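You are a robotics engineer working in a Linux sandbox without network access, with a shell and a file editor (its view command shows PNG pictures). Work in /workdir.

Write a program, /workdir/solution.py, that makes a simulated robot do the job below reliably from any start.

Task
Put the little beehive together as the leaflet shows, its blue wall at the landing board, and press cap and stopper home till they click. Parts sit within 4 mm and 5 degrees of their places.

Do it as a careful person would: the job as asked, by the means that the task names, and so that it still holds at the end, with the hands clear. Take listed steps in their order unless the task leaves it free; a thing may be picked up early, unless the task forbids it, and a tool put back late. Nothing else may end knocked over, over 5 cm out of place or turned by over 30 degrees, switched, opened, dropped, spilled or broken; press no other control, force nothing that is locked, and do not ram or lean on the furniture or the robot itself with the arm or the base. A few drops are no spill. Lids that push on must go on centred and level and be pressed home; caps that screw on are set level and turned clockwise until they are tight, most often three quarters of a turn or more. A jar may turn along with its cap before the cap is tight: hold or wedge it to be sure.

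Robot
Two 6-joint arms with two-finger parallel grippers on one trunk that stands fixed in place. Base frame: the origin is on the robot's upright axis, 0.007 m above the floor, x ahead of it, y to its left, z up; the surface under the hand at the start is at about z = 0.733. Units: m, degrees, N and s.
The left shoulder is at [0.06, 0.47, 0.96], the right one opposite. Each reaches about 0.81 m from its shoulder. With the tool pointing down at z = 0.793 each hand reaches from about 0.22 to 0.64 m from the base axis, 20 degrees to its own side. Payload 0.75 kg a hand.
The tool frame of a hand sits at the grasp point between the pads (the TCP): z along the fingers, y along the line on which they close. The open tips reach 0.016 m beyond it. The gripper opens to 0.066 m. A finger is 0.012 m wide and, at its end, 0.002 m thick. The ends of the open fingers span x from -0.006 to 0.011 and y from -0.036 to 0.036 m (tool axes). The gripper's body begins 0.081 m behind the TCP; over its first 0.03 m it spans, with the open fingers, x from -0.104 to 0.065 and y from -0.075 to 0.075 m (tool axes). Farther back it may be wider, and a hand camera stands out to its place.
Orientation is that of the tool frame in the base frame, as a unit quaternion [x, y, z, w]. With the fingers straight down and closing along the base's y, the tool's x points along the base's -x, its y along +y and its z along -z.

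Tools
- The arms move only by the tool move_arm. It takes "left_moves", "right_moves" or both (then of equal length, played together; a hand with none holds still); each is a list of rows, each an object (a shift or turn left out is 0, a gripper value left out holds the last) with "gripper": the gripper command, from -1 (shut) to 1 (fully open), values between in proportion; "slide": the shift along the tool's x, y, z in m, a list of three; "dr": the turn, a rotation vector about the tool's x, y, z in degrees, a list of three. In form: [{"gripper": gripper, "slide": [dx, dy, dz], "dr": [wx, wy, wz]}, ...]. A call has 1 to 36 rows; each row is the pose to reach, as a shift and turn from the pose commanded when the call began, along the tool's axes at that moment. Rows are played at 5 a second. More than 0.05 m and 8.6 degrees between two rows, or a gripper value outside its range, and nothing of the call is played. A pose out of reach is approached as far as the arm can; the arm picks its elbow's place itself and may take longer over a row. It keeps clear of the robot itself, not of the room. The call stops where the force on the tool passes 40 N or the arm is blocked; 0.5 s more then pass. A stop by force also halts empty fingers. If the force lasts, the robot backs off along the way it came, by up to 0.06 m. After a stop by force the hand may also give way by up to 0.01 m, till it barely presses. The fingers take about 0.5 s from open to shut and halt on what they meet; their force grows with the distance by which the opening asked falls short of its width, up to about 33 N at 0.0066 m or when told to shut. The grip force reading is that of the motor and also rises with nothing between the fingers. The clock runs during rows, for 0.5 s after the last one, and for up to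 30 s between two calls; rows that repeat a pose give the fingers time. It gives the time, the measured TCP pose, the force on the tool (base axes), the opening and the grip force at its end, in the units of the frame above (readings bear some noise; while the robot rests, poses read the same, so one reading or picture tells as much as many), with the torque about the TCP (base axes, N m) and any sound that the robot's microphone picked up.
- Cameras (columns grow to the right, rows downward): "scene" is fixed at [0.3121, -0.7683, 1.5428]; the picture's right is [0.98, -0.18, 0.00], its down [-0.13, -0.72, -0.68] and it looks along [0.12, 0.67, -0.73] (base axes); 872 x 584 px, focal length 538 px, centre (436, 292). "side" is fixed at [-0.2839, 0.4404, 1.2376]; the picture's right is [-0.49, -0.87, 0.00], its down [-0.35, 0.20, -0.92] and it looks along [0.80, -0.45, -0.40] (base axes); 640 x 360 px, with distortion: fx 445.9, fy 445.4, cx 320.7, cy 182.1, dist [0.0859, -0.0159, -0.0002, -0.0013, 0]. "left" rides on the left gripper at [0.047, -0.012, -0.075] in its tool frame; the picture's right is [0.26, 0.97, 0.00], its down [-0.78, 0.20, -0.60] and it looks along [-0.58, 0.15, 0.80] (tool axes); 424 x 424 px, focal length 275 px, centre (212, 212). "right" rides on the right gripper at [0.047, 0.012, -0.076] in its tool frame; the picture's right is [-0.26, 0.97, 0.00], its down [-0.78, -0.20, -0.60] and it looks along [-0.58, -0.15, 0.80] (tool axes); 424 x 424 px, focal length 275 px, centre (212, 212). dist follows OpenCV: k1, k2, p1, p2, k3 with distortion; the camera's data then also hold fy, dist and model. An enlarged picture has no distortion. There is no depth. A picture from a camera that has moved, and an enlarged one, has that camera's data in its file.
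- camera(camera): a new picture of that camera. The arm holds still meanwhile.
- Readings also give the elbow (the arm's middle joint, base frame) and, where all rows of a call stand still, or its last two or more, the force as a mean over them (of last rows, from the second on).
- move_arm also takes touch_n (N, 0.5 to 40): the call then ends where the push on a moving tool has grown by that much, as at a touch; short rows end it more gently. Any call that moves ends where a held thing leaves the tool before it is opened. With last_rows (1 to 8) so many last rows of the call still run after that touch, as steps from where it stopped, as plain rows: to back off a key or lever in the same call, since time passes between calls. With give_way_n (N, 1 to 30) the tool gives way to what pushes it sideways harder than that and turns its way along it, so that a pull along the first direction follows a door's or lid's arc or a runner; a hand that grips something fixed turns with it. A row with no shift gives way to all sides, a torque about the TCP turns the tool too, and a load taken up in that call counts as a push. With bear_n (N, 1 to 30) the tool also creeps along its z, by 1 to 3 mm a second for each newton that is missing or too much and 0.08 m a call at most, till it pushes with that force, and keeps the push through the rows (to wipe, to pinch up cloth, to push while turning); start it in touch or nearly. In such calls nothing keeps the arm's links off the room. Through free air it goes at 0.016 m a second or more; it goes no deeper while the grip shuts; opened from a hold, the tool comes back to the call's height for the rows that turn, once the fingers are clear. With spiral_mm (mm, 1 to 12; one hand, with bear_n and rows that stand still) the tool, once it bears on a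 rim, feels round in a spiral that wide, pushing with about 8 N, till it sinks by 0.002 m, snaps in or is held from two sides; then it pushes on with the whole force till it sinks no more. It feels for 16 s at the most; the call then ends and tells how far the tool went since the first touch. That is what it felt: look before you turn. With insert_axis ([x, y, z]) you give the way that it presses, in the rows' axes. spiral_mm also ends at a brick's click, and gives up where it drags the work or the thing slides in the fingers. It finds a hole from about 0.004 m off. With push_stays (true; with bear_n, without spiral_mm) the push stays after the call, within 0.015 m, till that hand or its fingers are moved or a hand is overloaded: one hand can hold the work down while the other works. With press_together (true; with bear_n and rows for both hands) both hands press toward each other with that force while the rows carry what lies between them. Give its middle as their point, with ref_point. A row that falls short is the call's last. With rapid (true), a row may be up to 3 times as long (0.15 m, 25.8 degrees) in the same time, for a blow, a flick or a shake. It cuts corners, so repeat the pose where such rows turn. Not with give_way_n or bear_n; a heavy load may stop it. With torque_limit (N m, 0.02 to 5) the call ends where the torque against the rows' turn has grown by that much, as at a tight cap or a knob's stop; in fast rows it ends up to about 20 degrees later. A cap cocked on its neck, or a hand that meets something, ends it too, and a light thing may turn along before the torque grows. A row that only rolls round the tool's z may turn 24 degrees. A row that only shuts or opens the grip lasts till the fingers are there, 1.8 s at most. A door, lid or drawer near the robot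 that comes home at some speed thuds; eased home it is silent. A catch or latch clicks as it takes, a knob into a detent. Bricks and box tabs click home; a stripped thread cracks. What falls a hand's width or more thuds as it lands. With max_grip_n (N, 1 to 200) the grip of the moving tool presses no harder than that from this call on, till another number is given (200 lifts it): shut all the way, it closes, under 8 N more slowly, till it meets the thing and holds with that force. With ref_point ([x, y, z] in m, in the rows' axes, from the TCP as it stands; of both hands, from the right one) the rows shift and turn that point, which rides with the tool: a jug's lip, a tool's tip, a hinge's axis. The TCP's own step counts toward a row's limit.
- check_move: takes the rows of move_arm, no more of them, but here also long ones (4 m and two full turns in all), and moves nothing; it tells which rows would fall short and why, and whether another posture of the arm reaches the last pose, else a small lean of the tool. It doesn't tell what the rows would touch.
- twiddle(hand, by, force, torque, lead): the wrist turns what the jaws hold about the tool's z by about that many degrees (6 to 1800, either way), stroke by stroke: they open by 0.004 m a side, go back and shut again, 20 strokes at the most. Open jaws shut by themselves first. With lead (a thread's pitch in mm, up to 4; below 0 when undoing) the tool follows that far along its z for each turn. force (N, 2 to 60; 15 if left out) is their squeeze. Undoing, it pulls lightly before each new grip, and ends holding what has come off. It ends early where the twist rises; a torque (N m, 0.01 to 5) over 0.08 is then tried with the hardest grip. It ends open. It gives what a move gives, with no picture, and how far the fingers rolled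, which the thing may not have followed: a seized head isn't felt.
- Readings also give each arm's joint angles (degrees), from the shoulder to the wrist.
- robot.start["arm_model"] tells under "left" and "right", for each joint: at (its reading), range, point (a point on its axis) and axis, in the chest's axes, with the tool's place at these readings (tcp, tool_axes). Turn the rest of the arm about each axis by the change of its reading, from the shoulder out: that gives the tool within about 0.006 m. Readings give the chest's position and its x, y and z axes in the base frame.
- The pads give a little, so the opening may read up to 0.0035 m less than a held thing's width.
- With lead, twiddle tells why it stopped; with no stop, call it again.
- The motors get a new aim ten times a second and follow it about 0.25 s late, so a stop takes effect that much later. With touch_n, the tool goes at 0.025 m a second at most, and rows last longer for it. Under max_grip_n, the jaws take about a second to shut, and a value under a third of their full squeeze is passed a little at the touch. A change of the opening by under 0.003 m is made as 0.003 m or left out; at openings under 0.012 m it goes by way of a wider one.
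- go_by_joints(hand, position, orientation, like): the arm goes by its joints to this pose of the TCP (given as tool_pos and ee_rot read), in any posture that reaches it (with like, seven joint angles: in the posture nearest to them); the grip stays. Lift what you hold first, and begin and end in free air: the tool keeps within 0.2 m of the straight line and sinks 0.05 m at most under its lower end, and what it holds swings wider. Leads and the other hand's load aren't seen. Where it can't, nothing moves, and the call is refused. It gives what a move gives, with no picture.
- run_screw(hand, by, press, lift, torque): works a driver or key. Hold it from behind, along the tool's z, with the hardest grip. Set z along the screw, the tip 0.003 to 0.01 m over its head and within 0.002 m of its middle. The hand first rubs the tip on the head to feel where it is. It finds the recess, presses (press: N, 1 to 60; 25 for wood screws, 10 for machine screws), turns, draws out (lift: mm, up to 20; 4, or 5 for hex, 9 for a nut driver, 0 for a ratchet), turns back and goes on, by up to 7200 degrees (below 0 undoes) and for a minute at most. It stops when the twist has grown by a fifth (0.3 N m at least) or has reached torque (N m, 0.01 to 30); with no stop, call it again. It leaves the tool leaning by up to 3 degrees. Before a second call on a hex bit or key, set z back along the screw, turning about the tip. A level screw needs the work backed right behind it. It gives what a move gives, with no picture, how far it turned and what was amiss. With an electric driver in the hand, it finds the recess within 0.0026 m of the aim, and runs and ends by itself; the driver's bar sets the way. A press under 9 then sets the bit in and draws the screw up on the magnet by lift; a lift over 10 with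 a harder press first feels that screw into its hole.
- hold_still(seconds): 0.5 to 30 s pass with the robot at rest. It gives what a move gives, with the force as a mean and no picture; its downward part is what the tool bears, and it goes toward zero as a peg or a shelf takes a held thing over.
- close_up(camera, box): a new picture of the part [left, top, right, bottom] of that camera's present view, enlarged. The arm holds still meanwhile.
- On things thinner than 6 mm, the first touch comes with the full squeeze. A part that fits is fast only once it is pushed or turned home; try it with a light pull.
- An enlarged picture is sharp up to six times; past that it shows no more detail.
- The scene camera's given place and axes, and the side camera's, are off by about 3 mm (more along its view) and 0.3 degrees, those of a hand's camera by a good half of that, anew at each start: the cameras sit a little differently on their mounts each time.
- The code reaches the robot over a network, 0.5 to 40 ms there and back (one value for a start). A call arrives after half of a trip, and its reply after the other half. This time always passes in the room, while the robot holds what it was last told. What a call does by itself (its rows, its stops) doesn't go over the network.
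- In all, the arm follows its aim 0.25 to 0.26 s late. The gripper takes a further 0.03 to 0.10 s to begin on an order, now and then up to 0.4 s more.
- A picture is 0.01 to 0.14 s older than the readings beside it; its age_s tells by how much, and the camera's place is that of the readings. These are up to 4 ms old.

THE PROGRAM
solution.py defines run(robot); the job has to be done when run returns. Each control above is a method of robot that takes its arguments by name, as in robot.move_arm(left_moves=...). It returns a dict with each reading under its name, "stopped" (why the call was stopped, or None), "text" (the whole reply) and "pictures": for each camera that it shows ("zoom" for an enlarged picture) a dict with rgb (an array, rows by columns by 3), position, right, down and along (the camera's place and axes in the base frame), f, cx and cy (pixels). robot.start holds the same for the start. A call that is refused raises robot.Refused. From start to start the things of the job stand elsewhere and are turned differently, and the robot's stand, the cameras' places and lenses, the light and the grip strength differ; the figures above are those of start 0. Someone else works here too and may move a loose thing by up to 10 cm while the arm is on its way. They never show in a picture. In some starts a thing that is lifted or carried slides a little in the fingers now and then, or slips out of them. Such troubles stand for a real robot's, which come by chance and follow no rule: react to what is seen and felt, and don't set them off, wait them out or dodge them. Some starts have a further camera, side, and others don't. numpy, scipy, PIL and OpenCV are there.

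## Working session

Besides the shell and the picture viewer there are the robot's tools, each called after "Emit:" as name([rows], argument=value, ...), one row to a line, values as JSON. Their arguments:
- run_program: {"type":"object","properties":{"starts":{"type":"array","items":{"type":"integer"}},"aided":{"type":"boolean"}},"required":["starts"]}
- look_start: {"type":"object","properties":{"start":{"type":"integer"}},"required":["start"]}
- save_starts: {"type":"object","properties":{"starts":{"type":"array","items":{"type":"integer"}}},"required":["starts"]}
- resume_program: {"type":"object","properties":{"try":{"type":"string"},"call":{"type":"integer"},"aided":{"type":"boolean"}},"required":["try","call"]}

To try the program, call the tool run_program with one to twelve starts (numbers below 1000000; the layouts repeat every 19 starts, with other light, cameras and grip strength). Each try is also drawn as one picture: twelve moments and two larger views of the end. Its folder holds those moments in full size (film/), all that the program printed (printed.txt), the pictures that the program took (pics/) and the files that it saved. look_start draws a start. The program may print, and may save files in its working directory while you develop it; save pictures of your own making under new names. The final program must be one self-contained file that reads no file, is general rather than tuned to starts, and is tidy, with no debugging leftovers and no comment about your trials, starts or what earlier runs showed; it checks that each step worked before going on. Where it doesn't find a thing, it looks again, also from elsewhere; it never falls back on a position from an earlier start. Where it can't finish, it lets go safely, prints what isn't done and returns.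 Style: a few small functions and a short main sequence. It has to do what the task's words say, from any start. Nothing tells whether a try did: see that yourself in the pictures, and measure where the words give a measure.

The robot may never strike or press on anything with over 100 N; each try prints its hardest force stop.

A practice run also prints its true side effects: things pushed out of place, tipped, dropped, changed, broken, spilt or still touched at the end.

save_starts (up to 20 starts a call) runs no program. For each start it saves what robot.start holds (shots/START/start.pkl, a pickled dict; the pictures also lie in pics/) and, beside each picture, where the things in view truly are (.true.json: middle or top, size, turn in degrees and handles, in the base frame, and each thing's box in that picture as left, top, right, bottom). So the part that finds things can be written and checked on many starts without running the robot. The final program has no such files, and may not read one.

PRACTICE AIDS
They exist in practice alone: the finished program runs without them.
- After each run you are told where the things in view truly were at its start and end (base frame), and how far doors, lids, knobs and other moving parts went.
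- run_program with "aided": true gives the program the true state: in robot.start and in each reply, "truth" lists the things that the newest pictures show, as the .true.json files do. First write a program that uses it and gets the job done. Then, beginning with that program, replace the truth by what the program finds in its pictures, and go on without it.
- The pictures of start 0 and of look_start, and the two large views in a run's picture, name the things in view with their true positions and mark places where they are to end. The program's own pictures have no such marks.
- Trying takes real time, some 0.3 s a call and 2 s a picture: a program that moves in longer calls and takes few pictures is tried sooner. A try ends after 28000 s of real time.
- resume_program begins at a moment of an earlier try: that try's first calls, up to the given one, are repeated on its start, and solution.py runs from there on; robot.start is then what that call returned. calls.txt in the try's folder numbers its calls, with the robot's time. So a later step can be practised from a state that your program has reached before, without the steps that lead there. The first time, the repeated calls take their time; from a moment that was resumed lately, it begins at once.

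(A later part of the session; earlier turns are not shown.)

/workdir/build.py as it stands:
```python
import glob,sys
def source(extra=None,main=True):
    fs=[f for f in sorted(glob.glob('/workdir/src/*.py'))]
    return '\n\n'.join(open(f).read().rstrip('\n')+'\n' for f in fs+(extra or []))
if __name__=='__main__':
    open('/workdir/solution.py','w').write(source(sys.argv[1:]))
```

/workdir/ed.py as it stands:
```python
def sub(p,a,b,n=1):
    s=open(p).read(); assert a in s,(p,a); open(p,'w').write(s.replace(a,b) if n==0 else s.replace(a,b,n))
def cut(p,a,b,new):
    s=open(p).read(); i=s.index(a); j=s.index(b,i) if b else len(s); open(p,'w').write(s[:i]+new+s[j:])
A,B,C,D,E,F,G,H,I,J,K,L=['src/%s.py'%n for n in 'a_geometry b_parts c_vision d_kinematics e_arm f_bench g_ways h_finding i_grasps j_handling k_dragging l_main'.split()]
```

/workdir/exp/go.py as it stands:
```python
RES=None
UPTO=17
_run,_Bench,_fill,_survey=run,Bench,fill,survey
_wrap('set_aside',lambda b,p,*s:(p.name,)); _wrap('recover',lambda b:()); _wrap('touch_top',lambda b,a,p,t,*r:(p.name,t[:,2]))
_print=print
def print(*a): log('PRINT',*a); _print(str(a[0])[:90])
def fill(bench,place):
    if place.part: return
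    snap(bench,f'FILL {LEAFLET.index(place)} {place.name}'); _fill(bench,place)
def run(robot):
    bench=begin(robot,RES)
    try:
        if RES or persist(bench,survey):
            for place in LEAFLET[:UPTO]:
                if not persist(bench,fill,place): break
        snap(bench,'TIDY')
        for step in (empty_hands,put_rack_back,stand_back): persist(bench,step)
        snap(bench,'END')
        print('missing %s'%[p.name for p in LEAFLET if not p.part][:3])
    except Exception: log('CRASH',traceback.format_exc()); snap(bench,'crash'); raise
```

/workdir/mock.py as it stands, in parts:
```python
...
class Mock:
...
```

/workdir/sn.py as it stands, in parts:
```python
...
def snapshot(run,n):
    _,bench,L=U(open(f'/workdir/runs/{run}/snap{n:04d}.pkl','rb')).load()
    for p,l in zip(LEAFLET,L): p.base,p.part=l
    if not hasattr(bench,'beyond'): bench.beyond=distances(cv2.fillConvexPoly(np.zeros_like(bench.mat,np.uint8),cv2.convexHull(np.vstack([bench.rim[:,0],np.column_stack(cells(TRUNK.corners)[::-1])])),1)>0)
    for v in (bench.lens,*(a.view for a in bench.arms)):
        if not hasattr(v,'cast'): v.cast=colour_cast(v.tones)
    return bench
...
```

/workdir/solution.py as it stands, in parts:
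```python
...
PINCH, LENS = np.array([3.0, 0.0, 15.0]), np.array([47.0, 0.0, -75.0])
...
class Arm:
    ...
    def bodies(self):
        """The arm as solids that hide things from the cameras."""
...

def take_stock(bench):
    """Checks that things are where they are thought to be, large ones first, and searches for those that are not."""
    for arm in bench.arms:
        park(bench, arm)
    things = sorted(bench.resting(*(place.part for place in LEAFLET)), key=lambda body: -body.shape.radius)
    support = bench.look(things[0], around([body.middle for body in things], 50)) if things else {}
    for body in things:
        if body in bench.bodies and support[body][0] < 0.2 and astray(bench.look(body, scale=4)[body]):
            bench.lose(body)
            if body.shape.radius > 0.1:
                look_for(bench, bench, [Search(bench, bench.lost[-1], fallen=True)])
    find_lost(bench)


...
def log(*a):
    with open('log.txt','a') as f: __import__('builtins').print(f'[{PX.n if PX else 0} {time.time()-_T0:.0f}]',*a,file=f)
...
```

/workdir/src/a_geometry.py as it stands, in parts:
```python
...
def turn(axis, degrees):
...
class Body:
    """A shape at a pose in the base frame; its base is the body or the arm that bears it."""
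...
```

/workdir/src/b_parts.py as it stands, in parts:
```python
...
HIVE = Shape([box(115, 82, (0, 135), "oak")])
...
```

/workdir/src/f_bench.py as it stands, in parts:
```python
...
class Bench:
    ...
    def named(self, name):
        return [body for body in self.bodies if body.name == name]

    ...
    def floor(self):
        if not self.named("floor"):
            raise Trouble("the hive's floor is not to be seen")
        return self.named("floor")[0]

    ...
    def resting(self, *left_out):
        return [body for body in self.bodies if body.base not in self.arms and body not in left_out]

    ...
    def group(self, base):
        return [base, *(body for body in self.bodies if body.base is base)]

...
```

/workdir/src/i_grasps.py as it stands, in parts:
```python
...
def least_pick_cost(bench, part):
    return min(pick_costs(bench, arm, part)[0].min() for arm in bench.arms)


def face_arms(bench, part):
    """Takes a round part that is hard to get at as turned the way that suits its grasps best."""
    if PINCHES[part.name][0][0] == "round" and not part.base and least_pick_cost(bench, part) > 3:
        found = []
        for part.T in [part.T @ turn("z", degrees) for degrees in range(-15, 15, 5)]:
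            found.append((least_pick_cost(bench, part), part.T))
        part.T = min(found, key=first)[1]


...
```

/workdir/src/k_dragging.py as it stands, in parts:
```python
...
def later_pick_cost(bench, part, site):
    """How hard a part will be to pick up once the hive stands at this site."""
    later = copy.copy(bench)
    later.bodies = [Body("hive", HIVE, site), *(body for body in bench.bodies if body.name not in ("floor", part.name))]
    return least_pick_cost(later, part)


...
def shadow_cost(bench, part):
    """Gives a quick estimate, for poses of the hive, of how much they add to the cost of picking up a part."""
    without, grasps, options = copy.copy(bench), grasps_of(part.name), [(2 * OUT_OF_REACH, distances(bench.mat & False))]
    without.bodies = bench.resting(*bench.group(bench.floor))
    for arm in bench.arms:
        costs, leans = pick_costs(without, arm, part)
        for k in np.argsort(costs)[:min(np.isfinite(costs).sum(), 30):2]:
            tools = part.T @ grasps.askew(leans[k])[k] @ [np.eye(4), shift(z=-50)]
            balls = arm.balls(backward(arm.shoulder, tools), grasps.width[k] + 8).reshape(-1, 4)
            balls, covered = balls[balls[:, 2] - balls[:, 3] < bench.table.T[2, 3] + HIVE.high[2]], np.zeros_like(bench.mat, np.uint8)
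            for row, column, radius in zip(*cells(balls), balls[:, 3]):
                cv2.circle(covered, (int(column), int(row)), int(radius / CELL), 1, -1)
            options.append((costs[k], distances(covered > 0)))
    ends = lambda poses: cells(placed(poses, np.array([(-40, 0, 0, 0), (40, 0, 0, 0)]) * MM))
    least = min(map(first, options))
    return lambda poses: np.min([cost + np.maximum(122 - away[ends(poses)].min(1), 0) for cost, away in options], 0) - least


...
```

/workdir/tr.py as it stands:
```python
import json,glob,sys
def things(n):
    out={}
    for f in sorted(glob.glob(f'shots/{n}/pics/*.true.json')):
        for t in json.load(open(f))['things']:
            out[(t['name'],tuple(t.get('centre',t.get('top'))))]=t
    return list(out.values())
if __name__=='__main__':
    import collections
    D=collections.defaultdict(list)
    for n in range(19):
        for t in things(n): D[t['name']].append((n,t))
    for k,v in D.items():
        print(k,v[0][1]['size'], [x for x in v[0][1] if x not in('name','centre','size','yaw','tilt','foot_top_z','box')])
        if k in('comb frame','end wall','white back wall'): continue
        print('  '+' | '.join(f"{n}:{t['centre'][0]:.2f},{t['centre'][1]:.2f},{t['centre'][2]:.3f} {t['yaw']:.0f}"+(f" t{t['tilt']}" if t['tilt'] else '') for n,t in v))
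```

```bash
cd /workdir && cat > /tmp/ed1.py <<'E'
from ed import *
sub(I,'range(-15, 15, 5)]','range(0, 90, 6)]')
sub(K,'''    later = copy.copy(bench)
    later.bodies = [Body("hive", HIVE, site), *(body for body in bench.bodies if body.name not in ("floor", part.name))]
''','''    later, part = copy.copy(bench), copy.copy(part)
    later.bodies = [Body("hive", HIVE, site), *(body for body in bench.bodies if body.name not in ("floor", part.name))]
    face_arms(later, part)
''')
E
PYTHONPATH=$PYTHONPATH:/workdir python3 /tmp/ed1.py && python3 build.py exp/devkit.py exp/go.py && cat > /tmp/e.py <<'E'
from sn import *
import copy,time
for run,n in (('044_start156',88),('044_start156',341),('044_start156',1417),('044_start156',1557),('044_start156',1737),('044_start156',1900)):
    b=snapshot(run,n)
    c=b.named('cage')[0]
    T0=c.T
    print(n,c.middle*1e3,c.T[:3,2],b.floor.T[:3,3]*1e3)
    for label,bb in (('with',b),('without',copy.copy(b))):
        if label=='without': bb.bodies=b.resting(*b.group(b.floor))
        out=[]
        t=time.time()
        for d in range(0,90,6):
            c.T=T0@turn('z',d); out.append(least_pick_cost(bb,c))
        print('   ',label,np.array(out),time.time()-t)
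E
export OMP_NUM_THREADS=1 OPENBLAS_NUM_THREADS=1; PYTHONPATH=$PYTHONPATH:/workdir python3 /tmp/e.py; cat mk; sed -n 1,80p mock2.py
```

```text
88 [ 718.9 -126.9  772.7] [0. 0. 1.] [576.8 -62.8 738.5]
    with [inf inf inf inf inf inf inf inf inf inf inf inf inf inf inf] 0.1284494400024414
    without [inf inf inf 3.7 2.2 2.6 4.  inf inf 2.9 2.2 2.6 inf inf inf] 0.08874082565307617
341 [ 718.5 -126.7  772.9] [0. 0. 1.] [ 521.8 -186.8  738.2]
    with [inf inf inf inf inf inf inf inf inf inf inf inf inf inf inf] 0.11366724967956543
    without [inf inf inf 2.5 2.  2.5 2.9 5.2 3.5 2.7 2.  2.4 inf inf inf] 0.1014101505279541
1417 [ 718.5 -127.   773. ] [0. 0. 1.] [ 521.7 -186.9  738.4]
    with [inf inf inf inf inf inf inf inf inf inf inf inf inf inf inf] 0.12440752983093262
    without [inf inf inf 2.5 1.9 2.5 2.9 5.2 3.4 2.7 2.  2.4 inf inf inf] 0.08918285369873047
1557 [ 684.  -131.6  751.5] [-1.  -0.1  0.1] [ 505.1 -247.9  738.6]
    with [inf inf inf inf inf inf inf inf inf inf inf inf inf inf inf] 0.5645065307617188
    without [0.7 1.4 2.1 3.4 4.8 3.6 2.7 1.9 1.6 1.6 1.3 0.6 0.3 0.6 0.6] 0.2628629207611084
1737 [686.6 -96.1 748.5] [-1.   0.3  0.1] [ 457.7 -360.1  738.6]
    with [ inf  inf  inf  inf  inf 11.6  5.6  4.4  3.9  3.5  4.3  5.9  8.1 11.4  inf] 0.27503347396850586
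    without [ inf  inf  inf  inf  inf 11.6  5.6  4.4  3.9  3.5  4.3  5.9  8.1 11.4  inf] 0.22721481323242188
1900 [687.2 -96.2 748.4] [-1.   0.2  0.1] [ 457.  -361.3  738.7]
    with [ inf  inf  inf  inf  inf 12.4  5.2  4.4  3.8  3.5  5.8  5.7  8.  11.4  inf] 0.28177452087402344
    without [ inf  inf  inf  inf  inf 12.4  5.2  4.4  3.8  3.5  5.8  5.7  8.  11.4  inf] 0.23663711547851562
#!/bin/bash
# build dev version and run two mocks
export OMP_NUM_THREADS=1 OPENBLAS_NUM_THREADS=1; python3 build.py exp/devkit.py exp/go.py
python3 mock2.py ${1:-5} > /tmp/m1.txt 2>&1 & python3 mock2.py ${2:-12} > /tmp/m2.txt 2>&1; wait; tail -n 5 /tmp/m1.txt; tail -n 5 /tmp/m2.txt
"""mock run from an offline survey: python3 mock2.py N"""
import sys,os,pickle,numpy as np
import sb
from mock import Mock
n=int(sys.argv[1]); src=sb.bench_sv(n)
G={'__name__':'sol'}; exec(compile(open('solution.py').read(),'solution.py','exec'),G)
r=src.robot; d=f'/tmp/mock{n}'; os.makedirs(d,exist_ok=True); os.chdir(d); os.system('rm -f *')
G['fit']=lambda v,b,*a,**k:{x:(0.5,200) for x in b}
def survey(bench):
    bench.bodies=[G['Body'](b.name,G['SHAPES'][b.name],b.T) for b in src.bodies]; bench.mat=src.mat; bench.table.T=src.table.T
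    for b,s in zip(bench.bodies,src.bodies): b.base=s.base and bench.bodies[src.bodies.index(s.base)]
G['survey']=survey
_p=G['pinch']
def p(b,arm,part,k,lean=0): r.width[arm.side]=(G['grasps_of'](part.name).width[k]-0.7)/1e3; return _p(b,arm,part,k,lean)
G['pinch']=p
_b=G['bear_down']
def bd(arm,limit): _b(arm,limit); arm.clicked=limit>30
G['bear_down']=bd
G['run'](r)
```

```bash
cd /workdir && cat > /tmp/ed1.py <<'E'
from ed import *
sub(K,'''    without.bodies = bench.resting(*bench.group(bench.floor))
    for arm in bench.arms:''','''    without.bodies = bench.resting(*bench.group(bench.floor))
    face_arms(without, part)
    for arm in bench.arms:''')
E
PYTHONPATH=$PYTHONPATH:/workdir python3 /tmp/ed1.py && python3 build.py exp/devkit.py exp/go.py; ls *.py | tr '\n' ' '; cat mock.py dr.py exp/go.py; ls mock3.py && cat mock3.py
```

```text
build.py calib.py dev.py dr.py ed.py fl.py fo.py fr.py fw.py lay.py lb.py lk.py mock.py mock2.py mont.py r_.py rk.py rl.py rl2.py rp.py sb.py sn.py solution.py sup.py t1.py t10.py t11.py t12.py t13.py t14.py t15.py t16.py t17.py t18.py t19.py t2.py t20.py t3.py t4.py t5.py t6.py t7.py t7w.py t7z.py t8.py t9.py tm.py tr.py zo.py """kinematic stand-in for the robot: python3 mock.py START [real-look]  (runs solution.py in /tmp/mock)"""
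import sys,os,pickle,numpy as np
from scipy.spatial.transform import Rotation
from tr import things
class Mock:
    class Refused(Exception): pass
    def __init__(s,n,G):
        s.G=G; s.start=pickle.load(open(f'/workdir/shots/{n}/start.pkl','rb')); s.start['truth']=things(n); s.st={k:v for k,v in s.start.items() if k!='pictures'}
        s.aim={h:G['pose'](s.st[h+'_tool_pos'],Rotation.from_quat(s.st[h+'_ee_rot']).as_matrix()) for h in('left','right')}; s.width={'left':0,'right':0}
    def reply(s,**k): return {**s.st,'stopped':None,'text':'',**k}
    def move_arm(s,**k):
        G=s.G
        for h in('left','right'):
            rows=k.get(h+'_moves')
            if not rows: continue
            assert len(rows)<=36; A=P=s.aim[h]
            for r in rows:
                N=A@G['pose'](r.get('slide',(0,0,0)),Rotation.from_rotvec(r.get('dr',(0,0,0)),degrees=True).as_matrix()); d=G['apart'](P,N); assert d[0]<=50 and d[1]<=8.6,d; P=N
                if 'gripper' in r: s.st[h+'_finger_gap']=max(0.033*(1+r['gripper']),s.width[h])
            s.aim[h]=P; s.st[h+'_tool_pos']=P[:3,3].copy(); s.st[h+'_ee_rot']=Rotation.from_matrix(P[:3,:3]).as_quat(); s.st['clock']+=0.5+0.2*len(rows)
        return s.reply(text='click' if os.environ.get('CLICK') else '')
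    def hold_still(s,seconds): return s.reply()
    def camera(s,camera): return s.reply(pictures={camera:s.start['pictures'][camera]})
    def close_up(s,camera,box):
        h,w=s.start['pictures'][camera]['rgb'].shape[:2]; assert 0<=box[0]<box[2]<=w and 0<=box[1]<box[3]<=h,box
        return dict(stopped=None,text='',pictures={'zoom':s.start['pictures'][camera]})
if __name__=='__main__':
    G={'__name__':'sol'}; exec(compile(open('solution.py').read(),'solution.py','exec'),G)
    r=Mock(int(sys.argv[1]),G); d=f'/tmp/mock{sys.argv[1]}'; os.makedirs(d,exist_ok=True); os.chdir(d); os.system('rm -f *')
    if len(sys.argv)<3: G['fit']=lambda v,b,*a,**k:{x:(0.5,200) for x in b}
    if 'pinch' in G:
        _p=G['pinch']
        def p(b,arm,part,g,w): r.width[arm.side]=(w-0.7)/1e3; return _p(b,arm,part,g,w)
        G['pinch']=p
    G['run'](r); print(open('log.txt').read()[-3000:])
"""offline drop data"""
from dev import *
import dev,os
G=dev.__dict__
dec=lambda p:{**p,'rgb':cv2.imdecode(p['rgb'],1)}
DROPS=sorted(glob.glob('/workdir/runs/0*/drop*.pkl'),key=lambda f:(f.split('_')[0],int(f.split('start')[1].split('/')[0]),f))
class Rob:
    Refused=KeyError
    def load(s,d):
        s.pic=p=dec(d['pic']); s.K=K=4 if d['side']=='scene' else 2; s.big=cv2.resize(p['rgb'],None,fx=K,fy=K,interpolation=cv2.INTER_CUBIC)
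        for t in map(dec,d['tiles']):
            a=p['f']*K/t['f']; M=np.array([[a,0,p['cx']*K-.5-a*(t['cx']-.5)],[0,a,p['cy']*K-.5-a*(t['cy']-.5)]])
            cv2.warpAffine(t['rgb'],M,s.big.shape[1::-1],s.big,cv2.INTER_LINEAR,cv2.BORDER_TRANSPARENT)
    def camera(s,camera): return dict(pictures={camera:s.pic})
    def close_up(s,camera,box):
        p=s.pic; h,w=p['rgb'].shape[:2]; l,t,r,b=box; z=min(w/(r-l),h/(b-t),1.5*s.K)
        im=cv2.resize(s.big[t*s.K:b*s.K,l*s.K:r*s.K],None,fx=z/s.K,fy=z/s.K,interpolation=cv2.INTER_AREA if z<s.K else cv2.INTER_CUBIC)
        return dict(pictures={'zoom':{**p,'rgb':im,'f':p['f']*z,'cx':(p['cx']-l)*z,'cy':(p['cy']-t)*z}})
class U(pickle.Unpickler):
    def persistent_load(s,k): return ROB if k=='robot' else G[k[6:]] if k.startswith('class ') else {**SHAPES,'TABLE':TABLE}[k]
ROB=Rob()
def load(i):
    f=DROPS[i]; bench=U(open(f.replace('drop','snap'),'rb')).load()[1]; return bench,pickle.load(open(f,'rb'))
def goto(bench,d):
    for a,e in zip(bench.arms,d['errors']): a.errors=e.copy(); a.note(d['reading'])
    ROB.load(d); return {'scene':bench,'left':bench.arms[0],'right':bench.arms[1]}[d['side']]
if __name__=='__main__':
    ims=[]
    for i in range(len(DROPS)):
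        bench,D=load(i); im=cv2.resize(dec(D[2]['tiles'][0])['rgb'],(250,250),interpolation=cv2.INTER_AREA); cv2.putText(im,'%d s%s %s'%(i,DROPS[i].split('start')[1].split('/')[0],bench.lost[-1][0].name),(3,14),0,.5,(255,255,0),1); ims.append(im)
    mont(ims,'v/a.jpg',8,1)
RES=None
UPTO=17
_run,_Bench,_fill,_survey=run,Bench,fill,survey
_wrap('set_aside',lambda b,p,*s:(p.name,)); _wrap('recover',lambda b:()); _wrap('touch_top',lambda b,a,p,t,*r:(p.name,t[:,2]))
_print=print
def print(*a): log('PRINT',*a); _print(str(a[0])[:90])
def fill(bench,place):
    if place.part: return
    snap(bench,f'FILL {LEAFLET.index(place)} {place.name}'); _fill(bench,place)
def run(robot):
    bench=begin(robot,RES)
    try:
        if RES or persist(bench,survey):
            for place in LEAFLET[:UPTO]:
                if not persist(bench,fill,place): break
        snap(bench,'TIDY')
        for step in (empty_hands,put_rack_back,stand_back): persist(bench,step)
        snap(bench,'END')
        print('missing %s'%[p.name for p in LEAFLET if not p.part][:3])
    except Exception: log('CRASH',traceback.format_exc()); snap(bench,'crash'); raisels: cannot access 'mock3.py': No such file or directory
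```

```bash
cd /workdir && cat > mock3.py <<'E'
"""mock run from a snapshot: python3 mock3.py RUN CALL  -> /tmp/mock3_RUN/log.txt"""
import sys,os,pickle,numpy as np
import sn
from mock import Mock
from scipy.spatial.transform import Rotation
run,call=sys.argv[1],int(sys.argv[2]); src=sn.snapshot(run,call)
G={'__name__':'sol'}; exec(compile(open('solution.py').read(),'solution.py','exec'),G)
r=Mock(0,G); d=f'/tmp/mock3_{run}'; os.makedirs(d,exist_ok=True); os.chdir(d); os.system('rm -f *')
G['fit']=lambda v,b,*a,**k:{x:(0.5,200) for x in b}
def survey(bench):
    bench.bodies=[G['Body'](b.name,G['SHAPES'][b.name],b.T) for b in src.bodies]; bench.mat=src.mat; bench.table.T=src.table.T; bench.beyond=src.beyond; bench.rim=src.rim
    for b,s in zip(bench.bodies,src.bodies): b.base=s.base and bench.bodies[src.bodies.index(s.base)]; b.home=s.home
    for p,q in zip(G['LEAFLET'],sn.LEAFLET):
        if q.part: p.part,p.base=bench.bodies[src.bodies.index(q.part)],bench.floor
    for a,s in zip(bench.arms,src.arms): a.errors[22:25]=s.errors[22:25]
G['survey']=survey
G['take_stock']=lambda b:None
_p=G['pinch']
def p(b,arm,part,k,lean=0): r.width[arm.side]=(G['grasps_of'](part.name).width[k]-0.7)/1e3; return _p(b,arm,part,k,lean)
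G['pinch']=p
_b=G['bear_down']
def bd(arm,limit): _b(arm,limit); arm.clicked=limit>30
G['bear_down']=bd
G['run'](r)
os.system('''awk '/SNAP FILL/{printf " %s:", $5} /SNAP TIDY/{printf " tidy:"} /PINCH/{printf "p"} /PRINT [^m]/{printf "!"} /TOUCH_TOP/{printf "T"} /DRAGGED/{printf "D"} /SET_ASIDE/{printf "A(%s)",$4}' log.txt; echo; grep "drag plan" log.txt''')
E
export OMP_NUM_THREADS=1 OPENBLAS_NUM_THREADS=1; (python3 mock3.py 044_start156 88 > /tmp/m1.txt 2>&1 &  grep SNAP runs/034_start118/log.txt | head -2; python3 mock3.py 034_start118 $(grep SNAP runs/034_start118/log.txt | head -1 | awk '{print substr($1,2)}') > /tmp/m2.txt 2>&1; wait); tail /tmp/m1.txt /tmp/m2.txt
```

```text
[88 110] SNAP FILL 0 white wall call 88 clock 62.5
[285 345] SNAP FILL 0 white wall call 285 clock 251.3
==> /tmp/m1.txt <==
 0:A(crown)pA(roof)pA(yellow)pA(cap)ppDpp 1:pp 2:pp 3:pp 4:ppp 5:ppp 6:pp 7:pp 8:pp 9:pp 10:pp 11:pp 12:p 13:p 14:pT 15:pT 16:p tidy:
[0 4]    drag plan floor merit 17.0 from 400.7 [ -82.8 -305.6  -54.1] 26 of 26 try 0 45590 ['roof', 'crown board', 'yellow slide', 'cap']
missing []

==> /tmp/m2.txt <==
 0:A(crown)pA(roof)pDA(yellow)pA(cap)ppDpp 1:pp 2:pp 3:pp 4:ppp 5:ppp 6:pp 7:pp 8:pp 9:pp 10:pp 11:pp 12:p 13:p 14:pT 15:pT 16:p tidy:
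[0 4]    drag plan floor merit 19.2 from 406.8 [ -66.7 -340.7   10.9] 25 of 25 try 0 48197 ['roof', 'crown board', 'yellow slide', 'cap']
[33 10]    drag plan roof merit 5.9 from 297.3 [ 125.3 -126.1   11.7] 14 of 14 try 34 71039 []
missing []
```

Emit:
run_program(starts=[157,158,159,160,161,162,163])

```text
start 157: the program ran to its end; ended at 1259 s after 1538 calls; force stops 0; side effects: none; picture: runs/045_start157/film.png
truly, at the start (base frame, m): hive floor middle [0.558, -0.158, 0.804], turned -77.0 degrees; blue front wall middle [0.617, 0.118, 0.795], turned -118.0 degrees; white back wall middle [0.661, 0.094, 0.795], turned -118.0 degrees; end wall middle [0.576, 0.14, 0.795], turned -118.0 degrees; end wall middle [0.539, 0.16, 0.795], turned -118.0 degrees; yellow entrance slide middle [0.372, -0.308, 0.745], turned -129.0 degrees; green vent slide middle [0.281, -0.12, 0.755], turned 62.0 degrees; comb frame middle [0.409, 0.275, 0.785], turned -102.0 degrees; comb frame middle [0.399, 0.232, 0.785], turned -102.0 degrees; comb frame middle [0.39, 0.189, 0.785], turned -102.0 degrees; comb frame middle [0.381, 0.146, 0.785], turned -102.0 degrees; black feeder middle [0.425, 0.36, 0.779], turned -136.0 degrees; sugar slab middle [0.362, 0.055, 0.781], turned -102.0 degrees; crown board middle [0.308, -0.549, 0.748], turned -94.0 degrees; queen cage middle [0.387, -0.169, 0.772], turned 110.0 degrees; hive roof middle [0.527, -0.515, 0.771], turned -110.0 degrees
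truly, at the end (base frame, m): hive floor middle [0.428, -0.232, 0.804], turned -112.0 degrees; blue front wall middle [0.382, -0.214, 0.819], turned -112.0 degrees; white back wall middle [0.499, -0.262, 0.819], turned 68.0 degrees; end wall middle [0.479, -0.144, 0.819], turned -22.0 degrees; end wall middle [0.402, -0.331, 0.819], turned 158.0 degrees; yellow entrance slide middle [0.369, -0.209, 0.806], turned -112.0 degrees; green vent slide middle [0.512, -0.268, 0.806], turned 68.0 degrees; comb frame middle [0.466, -0.173, 0.819], turned -112.0 degrees; comb frame middle [0.427, -0.27, 0.819], turned -112.0 degrees; comb frame middle [0.453, -0.205, 0.819], turned -112.0 degrees; comb frame middle [0.44, -0.238, 0.819], turned -112.0 degrees; black feeder middle [0.414, -0.303, 0.819], turned 68.0 degrees; sugar slab middle [0.416, -0.306, 0.819], turned -112.0 degrees; crown board middle [0.442, -0.237, 0.873], turned -112.0 degrees; hive roof middle [0.441, -0.237, 0.894], turned -113.0 degrees; pink cage cap middle [0.448, -0.22, 0.885], turned 49.0 degrees
the fingers do not get round the end wall
missing []

start 158: the program ran to its end; ended at 1511 s after 1664 calls; force stops 0; side effects: none; picture: runs/045_start158/film.png
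truly, at the start (base frame, m): hive floor middle [0.581, -0.172, 0.817], turned -14.0 degrees; blue front wall middle [0.649, 0.095, 0.808], turned -121.0 degrees; white back wall middle [0.692, 0.07, 0.808], turned -121.0 degrees; end wall middle [0.61, 0.119, 0.808], turned -121.0 degrees; end wall middle [0.574, 0.141, 0.808], turned -121.0 degrees; yellow entrance slide middle [0.331, -0.064, 0.753], turned 154.0 degrees; green vent slide middle [0.43, -0.068, 0.769], turned -95.0 degrees; comb frame middle [0.454, 0.29, 0.798], turned -105.0 degrees; comb frame middle [0.443, 0.248, 0.798], turned -105.0 degrees; comb frame middle [0.432, 0.205, 0.798], turned -105.0 degrees; comb frame middle [0.42, 0.163, 0.798], turned -105.0 degrees; black feeder middle [0.408, 0.117, 0.798], turned -105.0 degrees; sugar slab middle [0.397, 0.073, 0.794], turned -105.0 degrees; crown board middle [0.316, -0.466, 0.761], turned -105.0 degrees; queen cage middle [0.302, -0.189, 0.785], turned -14.0 degrees; hive roof middle [0.51, -0.503, 0.784], turned -94.0 degrees
truly, at the end (base frame, m): hive floor middle [0.47, -0.268, 0.817], turned 2.0 degrees; blue front wall middle [0.472, -0.318, 0.832], turned 2.0 degrees; white back wall middle [0.468, -0.191, 0.832], turned -178.0 degrees; end wall middle [0.368, -0.258, 0.832], turned -88.0 degrees; end wall middle [0.571, -0.251, 0.832], turned 92.0 degrees; yellow entrance slide middle [0.472, -0.332, 0.82], turned 2.0 degrees; green vent slide middle [0.467, -0.177, 0.82], turned -178.0 degrees; comb frame middle [0.4, -0.256, 0.832], turned 2.0 degrees; comb frame middle [0.505, -0.253, 0.832], turned 2.0 degrees; comb frame middle [0.435, -0.254, 0.832], turned 2.0 degrees; comb frame middle [0.47, -0.255, 0.832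], turned 2.0 degrees; black feeder middle [0.54, -0.251, 0.832], turned -178.0 degrees; sugar slab middle [0.541, -0.252, 0.832], turned 2.0 degrees; crown board middle [0.471, -0.254, 0.886], turned 2.0 degrees; queen cage middle [0.453, -0.254, 0.863], turned 52.0 degrees; hive roof middle [0.469, -0.255, 0.907], turned -178.0 degrees
the right hand has met something
missing []

start 159: the program ran to its end; ended at 1373 s after 1641 calls; force stops 0; side effects: none; picture: runs/045_start159/film.png
truly, at the start (base frame, m): hive floor middle [0.607, -0.083, 0.809], turned -87.0 degrees; blue front wall middle [0.604, 0.178, 0.8], turned -82.0 degrees; white back wall middle [0.653, 0.185, 0.8], turned -82.0 degrees; end wall middle [0.558, 0.172, 0.8], turned -82.0 degrees; end wall middle [0.517, 0.166, 0.8], turned -82.0 degrees; yellow entrance slide middle [0.383, 0.046, 0.744], turned -63.0 degrees; green vent slide middle [0.509, -0.199, 0.757], turned -143.0 degrees; comb frame middle [0.392, 0.35, 0.79], turned -82.0 degrees; comb frame middle [0.399, 0.307, 0.79], turned -82.0 degrees; comb frame middle [0.405, 0.263, 0.79], turned -82.0 degrees; comb frame middle [0.411, 0.219, 0.79], turned -82.0 degrees; black feeder middle [0.418, 0.173, 0.79], turned -82.0 degrees; sugar slab middle [0.424, 0.127, 0.785], turned -82.0 degrees; crown board middle [0.458, -0.413, 0.753], turned -80.0 degrees; queen cage middle [0.469, -0.101, 0.776], turned -142.0 degrees; hive roof middle [0.668, -0.403, 0.775], turned -75.0 degrees
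truly, at the end (base frame, m): hive floor middle [0.483, -0.351, 0.809], turned -93.0 degrees; blue front wall middle [0.434, -0.347, 0.824], turned -93.0 degrees; white back wall middle [0.56, -0.354, 0.824], turned 87.0 degrees; end wall middle [0.502, -0.25, 0.824], turned -3.0 degrees; end wall middle [0.492, -0.452, 0.824], turned -3.0 degrees; yellow entrance slide middle [0.419, -0.347, 0.811], turned -93.0 degrees; green vent slide middle [0.574, -0.355, 0.811], turned 87.0 degrees; comb frame middle [0.496, -0.351, 0.824], turned -93.0 degrees; comb frame middle [0.498, -0.315, 0.824], turned -93.0 degrees; comb frame middle [0.495, -0.386, 0.824], turned -93.0 degrees; comb frame middle [0.501, -0.281, 0.824], turned -93.0 degrees; black feeder middle [0.494, -0.42, 0.824], turned -93.0 degrees; sugar slab middle [0.496, -0.422, 0.823], turned -93.0 degrees; crown board middle [0.498, -0.35, 0.878], turned -93.0 degrees; queen cage middle [0.499, -0.333, 0.854], turned 106.0 degrees; hive roof middle [0.497, -0.352, 0.898], turned 87.0 degrees
missing []

start 160: the program ran to its end; ended at 1419 s after 1650 calls; force stops 0; side effects: none; picture: runs/045_start160/film.png
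truly, at the start (base frame, m): hive floor middle [0.627, -0.104, 0.807], turned -95.0 degrees; blue front wall middle [0.659, 0.184, 0.798], turned -93.0 degrees; white back wall middle [0.709, 0.181, 0.798], turned -93.0 degrees; end wall middle [0.613, 0.186, 0.798], turned -93.0 degrees; end wall middle [0.571, 0.188, 0.798], turned -93.0 degrees; yellow entrance slide middle [0.389, -0.208, 0.742], turned -158.0 degrees; green vent slide middle [0.354, -0.081, 0.742], turned -117.0 degrees; comb frame middle [0.42, 0.259, 0.788], turned -96.0 degrees; comb frame middle [0.415, 0.215, 0.788], turned -96.0 degrees; comb frame middle [0.41, 0.171, 0.788], turned -96.0 degrees; comb frame middle [0.406, 0.128, 0.788], turned -96.0 degrees; black feeder middle [0.4, 0.081, 0.788], turned -96.0 degrees; sugar slab middle [0.395, 0.035, 0.783], turned -96.0 degrees; crown board middle [0.426, -0.406, 0.751], turned -79.0 degrees; queen cage middle [0.474, -0.161, 0.774], turned -70.0 degrees; hive roof middle [0.653, -0.393, 0.773], turned -70.0 degrees
truly, at the end (base frame, m): hive floor middle [0.489, -0.419, 0.807], turned -82.0 degrees; blue front wall middle [0.44, -0.425, 0.822], turned -82.0 degrees; white back wall middle [0.564, -0.407, 0.822], turned 98.0 degrees; end wall middle [0.487, -0.316, 0.822], turned 8.0 degrees; end wall middle [0.516, -0.516, 0.822], turned 8.0 degrees; yellow entrance slide middle [0.425, -0.428, 0.809], turned -82.0 degrees; green vent slide middle [0.578, -0.406, 0.809], turned 98.0 degrees; comb frame middle [0.493, -0.347, 0.822], turned -82.0 degrees; comb frame middle [0.507, -0.45, 0.822], turned -82.0 degrees; comb frame middle [0.498, -0.382, 0.822], turned -82.0 degrees; comb frame middle [0.503, -0.416, 0.822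], turned -82.0 degrees; black feeder middle [0.512, -0.485, 0.822], turned -82.0 degrees; sugar slab middle [0.515, -0.484, 0.821], turned 98.0 degrees; crown board middle [0.502, -0.417, 0.876], turned -82.0 degrees; queen cage middle [0.499, -0.399, 0.852], turned -110.0 degrees; hive roof middle [0.502, -0.416, 0.896], turned 98.0 degrees
the roof is not where it was
the feeder has shifted in the fingers
missing []

start 161: the program ran to its end; ended at 1242 s after 1408 calls; force stops 0; side effects: none; picture: runs/045_start161/film.png
truly, at the start (base frame, m): hive floor middle [0.52, -0.213, 0.814], turned -109.0 degrees; blue front wall middle [0.621, 0.023, 0.805], turned -109.0 degrees; white back wall middle [0.669, 0.007, 0.805], turned -109.0 degrees; end wall middle [0.578, 0.038, 0.805], turned -109.0 degrees; end wall middle [0.538, 0.052, 0.805], turned -109.0 degrees; yellow entrance slide middle [0.381, -0.17, 0.75], turned -24.0 degrees; green vent slide middle [0.353, -0.349, 0.75], turned 48.0 degrees; comb frame middle [0.423, 0.198, 0.795], turned -101.0 degrees; comb frame middle [0.415, 0.155, 0.795], turned -101.0 degrees; comb frame middle [0.406, 0.112, 0.795], turned -101.0 degrees; comb frame middle [0.398, 0.069, 0.795], turned -101.0 degrees; black feeder middle [0.665, 0.212, 0.789], turned 108.0 degrees; sugar slab middle [0.38, -0.023, 0.79], turned -101.0 degrees; crown board middle [0.284, -0.443, 0.758], turned -102.0 degrees; queen cage middle [0.25, -0.168, 0.781], turned 6.0 degrees; hive roof middle [0.501, -0.495, 0.78], turned -100.0 degrees
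truly, at the end (base frame, m): hive floor middle [0.52, -0.243, 0.814], turned -99.0 degrees; blue front wall middle [0.471, -0.234, 0.829], turned -99.0 degrees; white back wall middle [0.595, -0.255, 0.829], turned 81.0 degrees; end wall middle [0.549, -0.146, 0.829], turned 171.0 degrees; end wall middle [0.516, -0.345, 0.829], turned 171.0 degrees; yellow entrance slide middle [0.456, -0.233, 0.816], turned -99.0 degrees; green vent slide middle [0.61, -0.258, 0.816], turned 81.0 degrees; comb frame middle [0.543, -0.176, 0.829], turned 81.0 degrees; comb frame middle [0.528, -0.28, 0.829], turned -99.0 degrees; comb frame middle [0.539, -0.21, 0.829], turned 80.0 degrees; comb frame middle [0.533, -0.245, 0.829], turned -99.0 degrees; black feeder middle [0.523, -0.314, 0.829], turned 81.0 degrees; sugar slab middle [0.519, -0.313, 0.828], turned -99.0 degrees; crown board middle [0.533, -0.245, 0.883], turned -99.0 degrees; queen cage middle [0.535, -0.228, 0.859], turned 43.0 degrees; hive roof middle [0.534, -0.244, 0.903], turned -100.0 degrees
the fingers do not get round the white wall
missing []

start 162: the program ran to its end; ended at 1192 s after 1388 calls; force stops 0; side effects: none; picture: runs/045_start162/film.png
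truly, at the start (base frame, m): hive floor middle [0.581, -0.206, 0.803], turned 81.0 degrees; blue front wall middle [0.632, 0.101, 0.794], turned -100.0 degrees; white back wall middle [0.681, 0.092, 0.794], turned -100.0 degrees; end wall middle [0.587, 0.109, 0.794], turned -100.0 degrees; end wall middle [0.545, 0.116, 0.794], turned -100.0 degrees; yellow entrance slide middle [0.35, -0.243, 0.754], turned 92.0 degrees; green vent slide middle [0.435, -0.035, 0.738], turned 50.0 degrees; comb frame middle [0.414, 0.263, 0.784], turned -84.0 degrees; comb frame middle [0.419, 0.22, 0.784], turned -84.0 degrees; comb frame middle [0.424, 0.176, 0.784], turned -84.0 degrees; comb frame middle [0.429, 0.132, 0.784], turned -84.0 degrees; black feeder middle [0.434, 0.085, 0.784], turned -84.0 degrees; sugar slab middle [0.439, 0.04, 0.779], turned -84.0 degrees; crown board middle [0.425, -0.481, 0.747], turned -111.0 degrees; queen cage middle [0.423, -0.292, 0.77], turned 41.0 degrees; hive roof middle [0.624, -0.498, 0.769], turned -89.0 degrees
truly, at the end (base frame, m): hive floor middle [0.519, -0.241, 0.803], turned 92.0 degrees; blue front wall middle [0.569, -0.24, 0.818], turned 92.0 degrees; white back wall middle [0.443, -0.244, 0.818], turned -88.0 degrees; end wall middle [0.509, -0.342, 0.818], turned 2.0 degrees; end wall middle [0.503, -0.14, 0.818], turned -178.0 degrees; yellow entrance slide middle [0.584, -0.24, 0.805], turned 92.0 degrees; green vent slide middle [0.428, -0.244, 0.805], turned -88.0 degrees; comb frame middle [0.506, -0.241, 0.818], turned -89.0 degrees; comb frame middle [0.507, -0.276, 0.818], turned -89.0 degrees; comb frame middle [0.504, -0.206, 0.818], turned -88.0 degrees; comb frame middle [0.508, -0.311, 0.818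], turned -88.0 degrees; black feeder middle [0.502, -0.172, 0.818], turned -89.0 degrees; sugar slab middle [0.5, -0.173, 0.817], turned -90.0 degrees; crown board middle [0.506, -0.241, 0.872], turned 92.0 degrees; queen cage middle [0.507, -0.259, 0.848], turned 29.0 degrees; hive roof middle [0.507, -0.24, 0.892], turned 92.0 degrees
missing []

start 163: the program ran to its end; ended at 2371 s after 2714 calls; force stops 0; side effects: none; picture: runs/045_start163/film.png
truly, at the start (base frame, m): hive floor middle [0.594, -0.09, 0.813], turned -127.0 degrees; blue front wall middle [0.766, 0.121, 0.804], turned -123.0 degrees; white back wall middle [0.808, 0.093, 0.804], turned -123.0 degrees; end wall middle [0.728, 0.146, 0.804], turned -123.0 degrees; end wall middle [0.692, 0.169, 0.804], turned -123.0 degrees; yellow entrance slide middle [0.414, -0.212, 0.754], turned 126.0 degrees; green vent slide middle [0.528, 0.047, 0.749], turned 96.0 degrees; comb frame middle [0.671, 0.323, 0.794], turned -126.0 degrees; comb frame middle [0.645, 0.287, 0.794], turned -126.0 degrees; comb frame middle [0.619, 0.252, 0.794], turned -126.0 degrees; comb frame middle [0.593, 0.216, 0.794], turned -126.0 degrees; black feeder middle [0.566, 0.178, 0.794], turned -126.0 degrees; sugar slab middle [0.539, 0.141, 0.789], turned -126.0 degrees; crown board middle [0.243, -0.262, 0.757], turned -115.0 degrees; queen cage middle [0.383, 0.041, 0.78], turned 149.0 degrees; hive roof middle [0.413, -0.391, 0.779], turned -139.0 degrees
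truly, at the end (base frame, m): hive floor middle [0.41, -0.279, 0.813], turned -103.0 degrees; blue front wall middle [0.362, -0.268, 0.828], turned -103.0 degrees; white back wall middle [0.485, -0.296, 0.828], turned 77.0 degrees; end wall middle [0.446, -0.184, 0.828], turned 167.0 degrees; end wall middle [0.401, -0.381, 0.828], turned 167.0 degrees; yellow entrance slide middle [0.348, -0.264, 0.815], turned -103.0 degrees; green vent slide middle [0.499, -0.3, 0.815], turned 77.0 degrees; comb frame middle [0.441, -0.214, 0.828], turned -103.0 degrees; comb frame middle [0.417, -0.316, 0.828], turned -103.0 degrees; comb frame middle [0.433, -0.248, 0.828], turned -103.0 degrees; comb frame middle [0.425, -0.283, 0.828], turned 77.0 degrees; black feeder middle [0.409, -0.35, 0.828], turned -103.0 degrees; sugar slab middle [0.411, -0.351, 0.827], turned 77.0 degrees; crown board middle [0.424, -0.283, 0.882], turned -103.0 degrees; queen cage middle [0.428, -0.266, 0.858], turned 113.0 degrees; hive roof middle [0.407, -0.565, 0.779], turned 177.0 degrees
the fingers do not get round the end wall
stopped in row 7 (right hand): the held thing left the tool; the commanded pose is now the
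the crown board has shifted in the fingers
the cap does not sit right
the cap does not sit right
the cap does not sit right
the cap does not sit right
the cap does not sit right
the cap does not sit right
the cap does not sit right
the cap does not sit right
the cap does not sit right
the cap does not sit right
stopped in row 4 (left hand): the held thing left the tool; the commanded pose is now the 
stopped in row 4 (left hand): the held thing left the tool; the commanded pose is now the 
stopped in row 5 (right hand): the held thing left the tool; the commanded pose is now the
stopped in row 8 (left hand): the held thing left the tool; the commanded pose is now the 
missing ['cap', 'roof']
```

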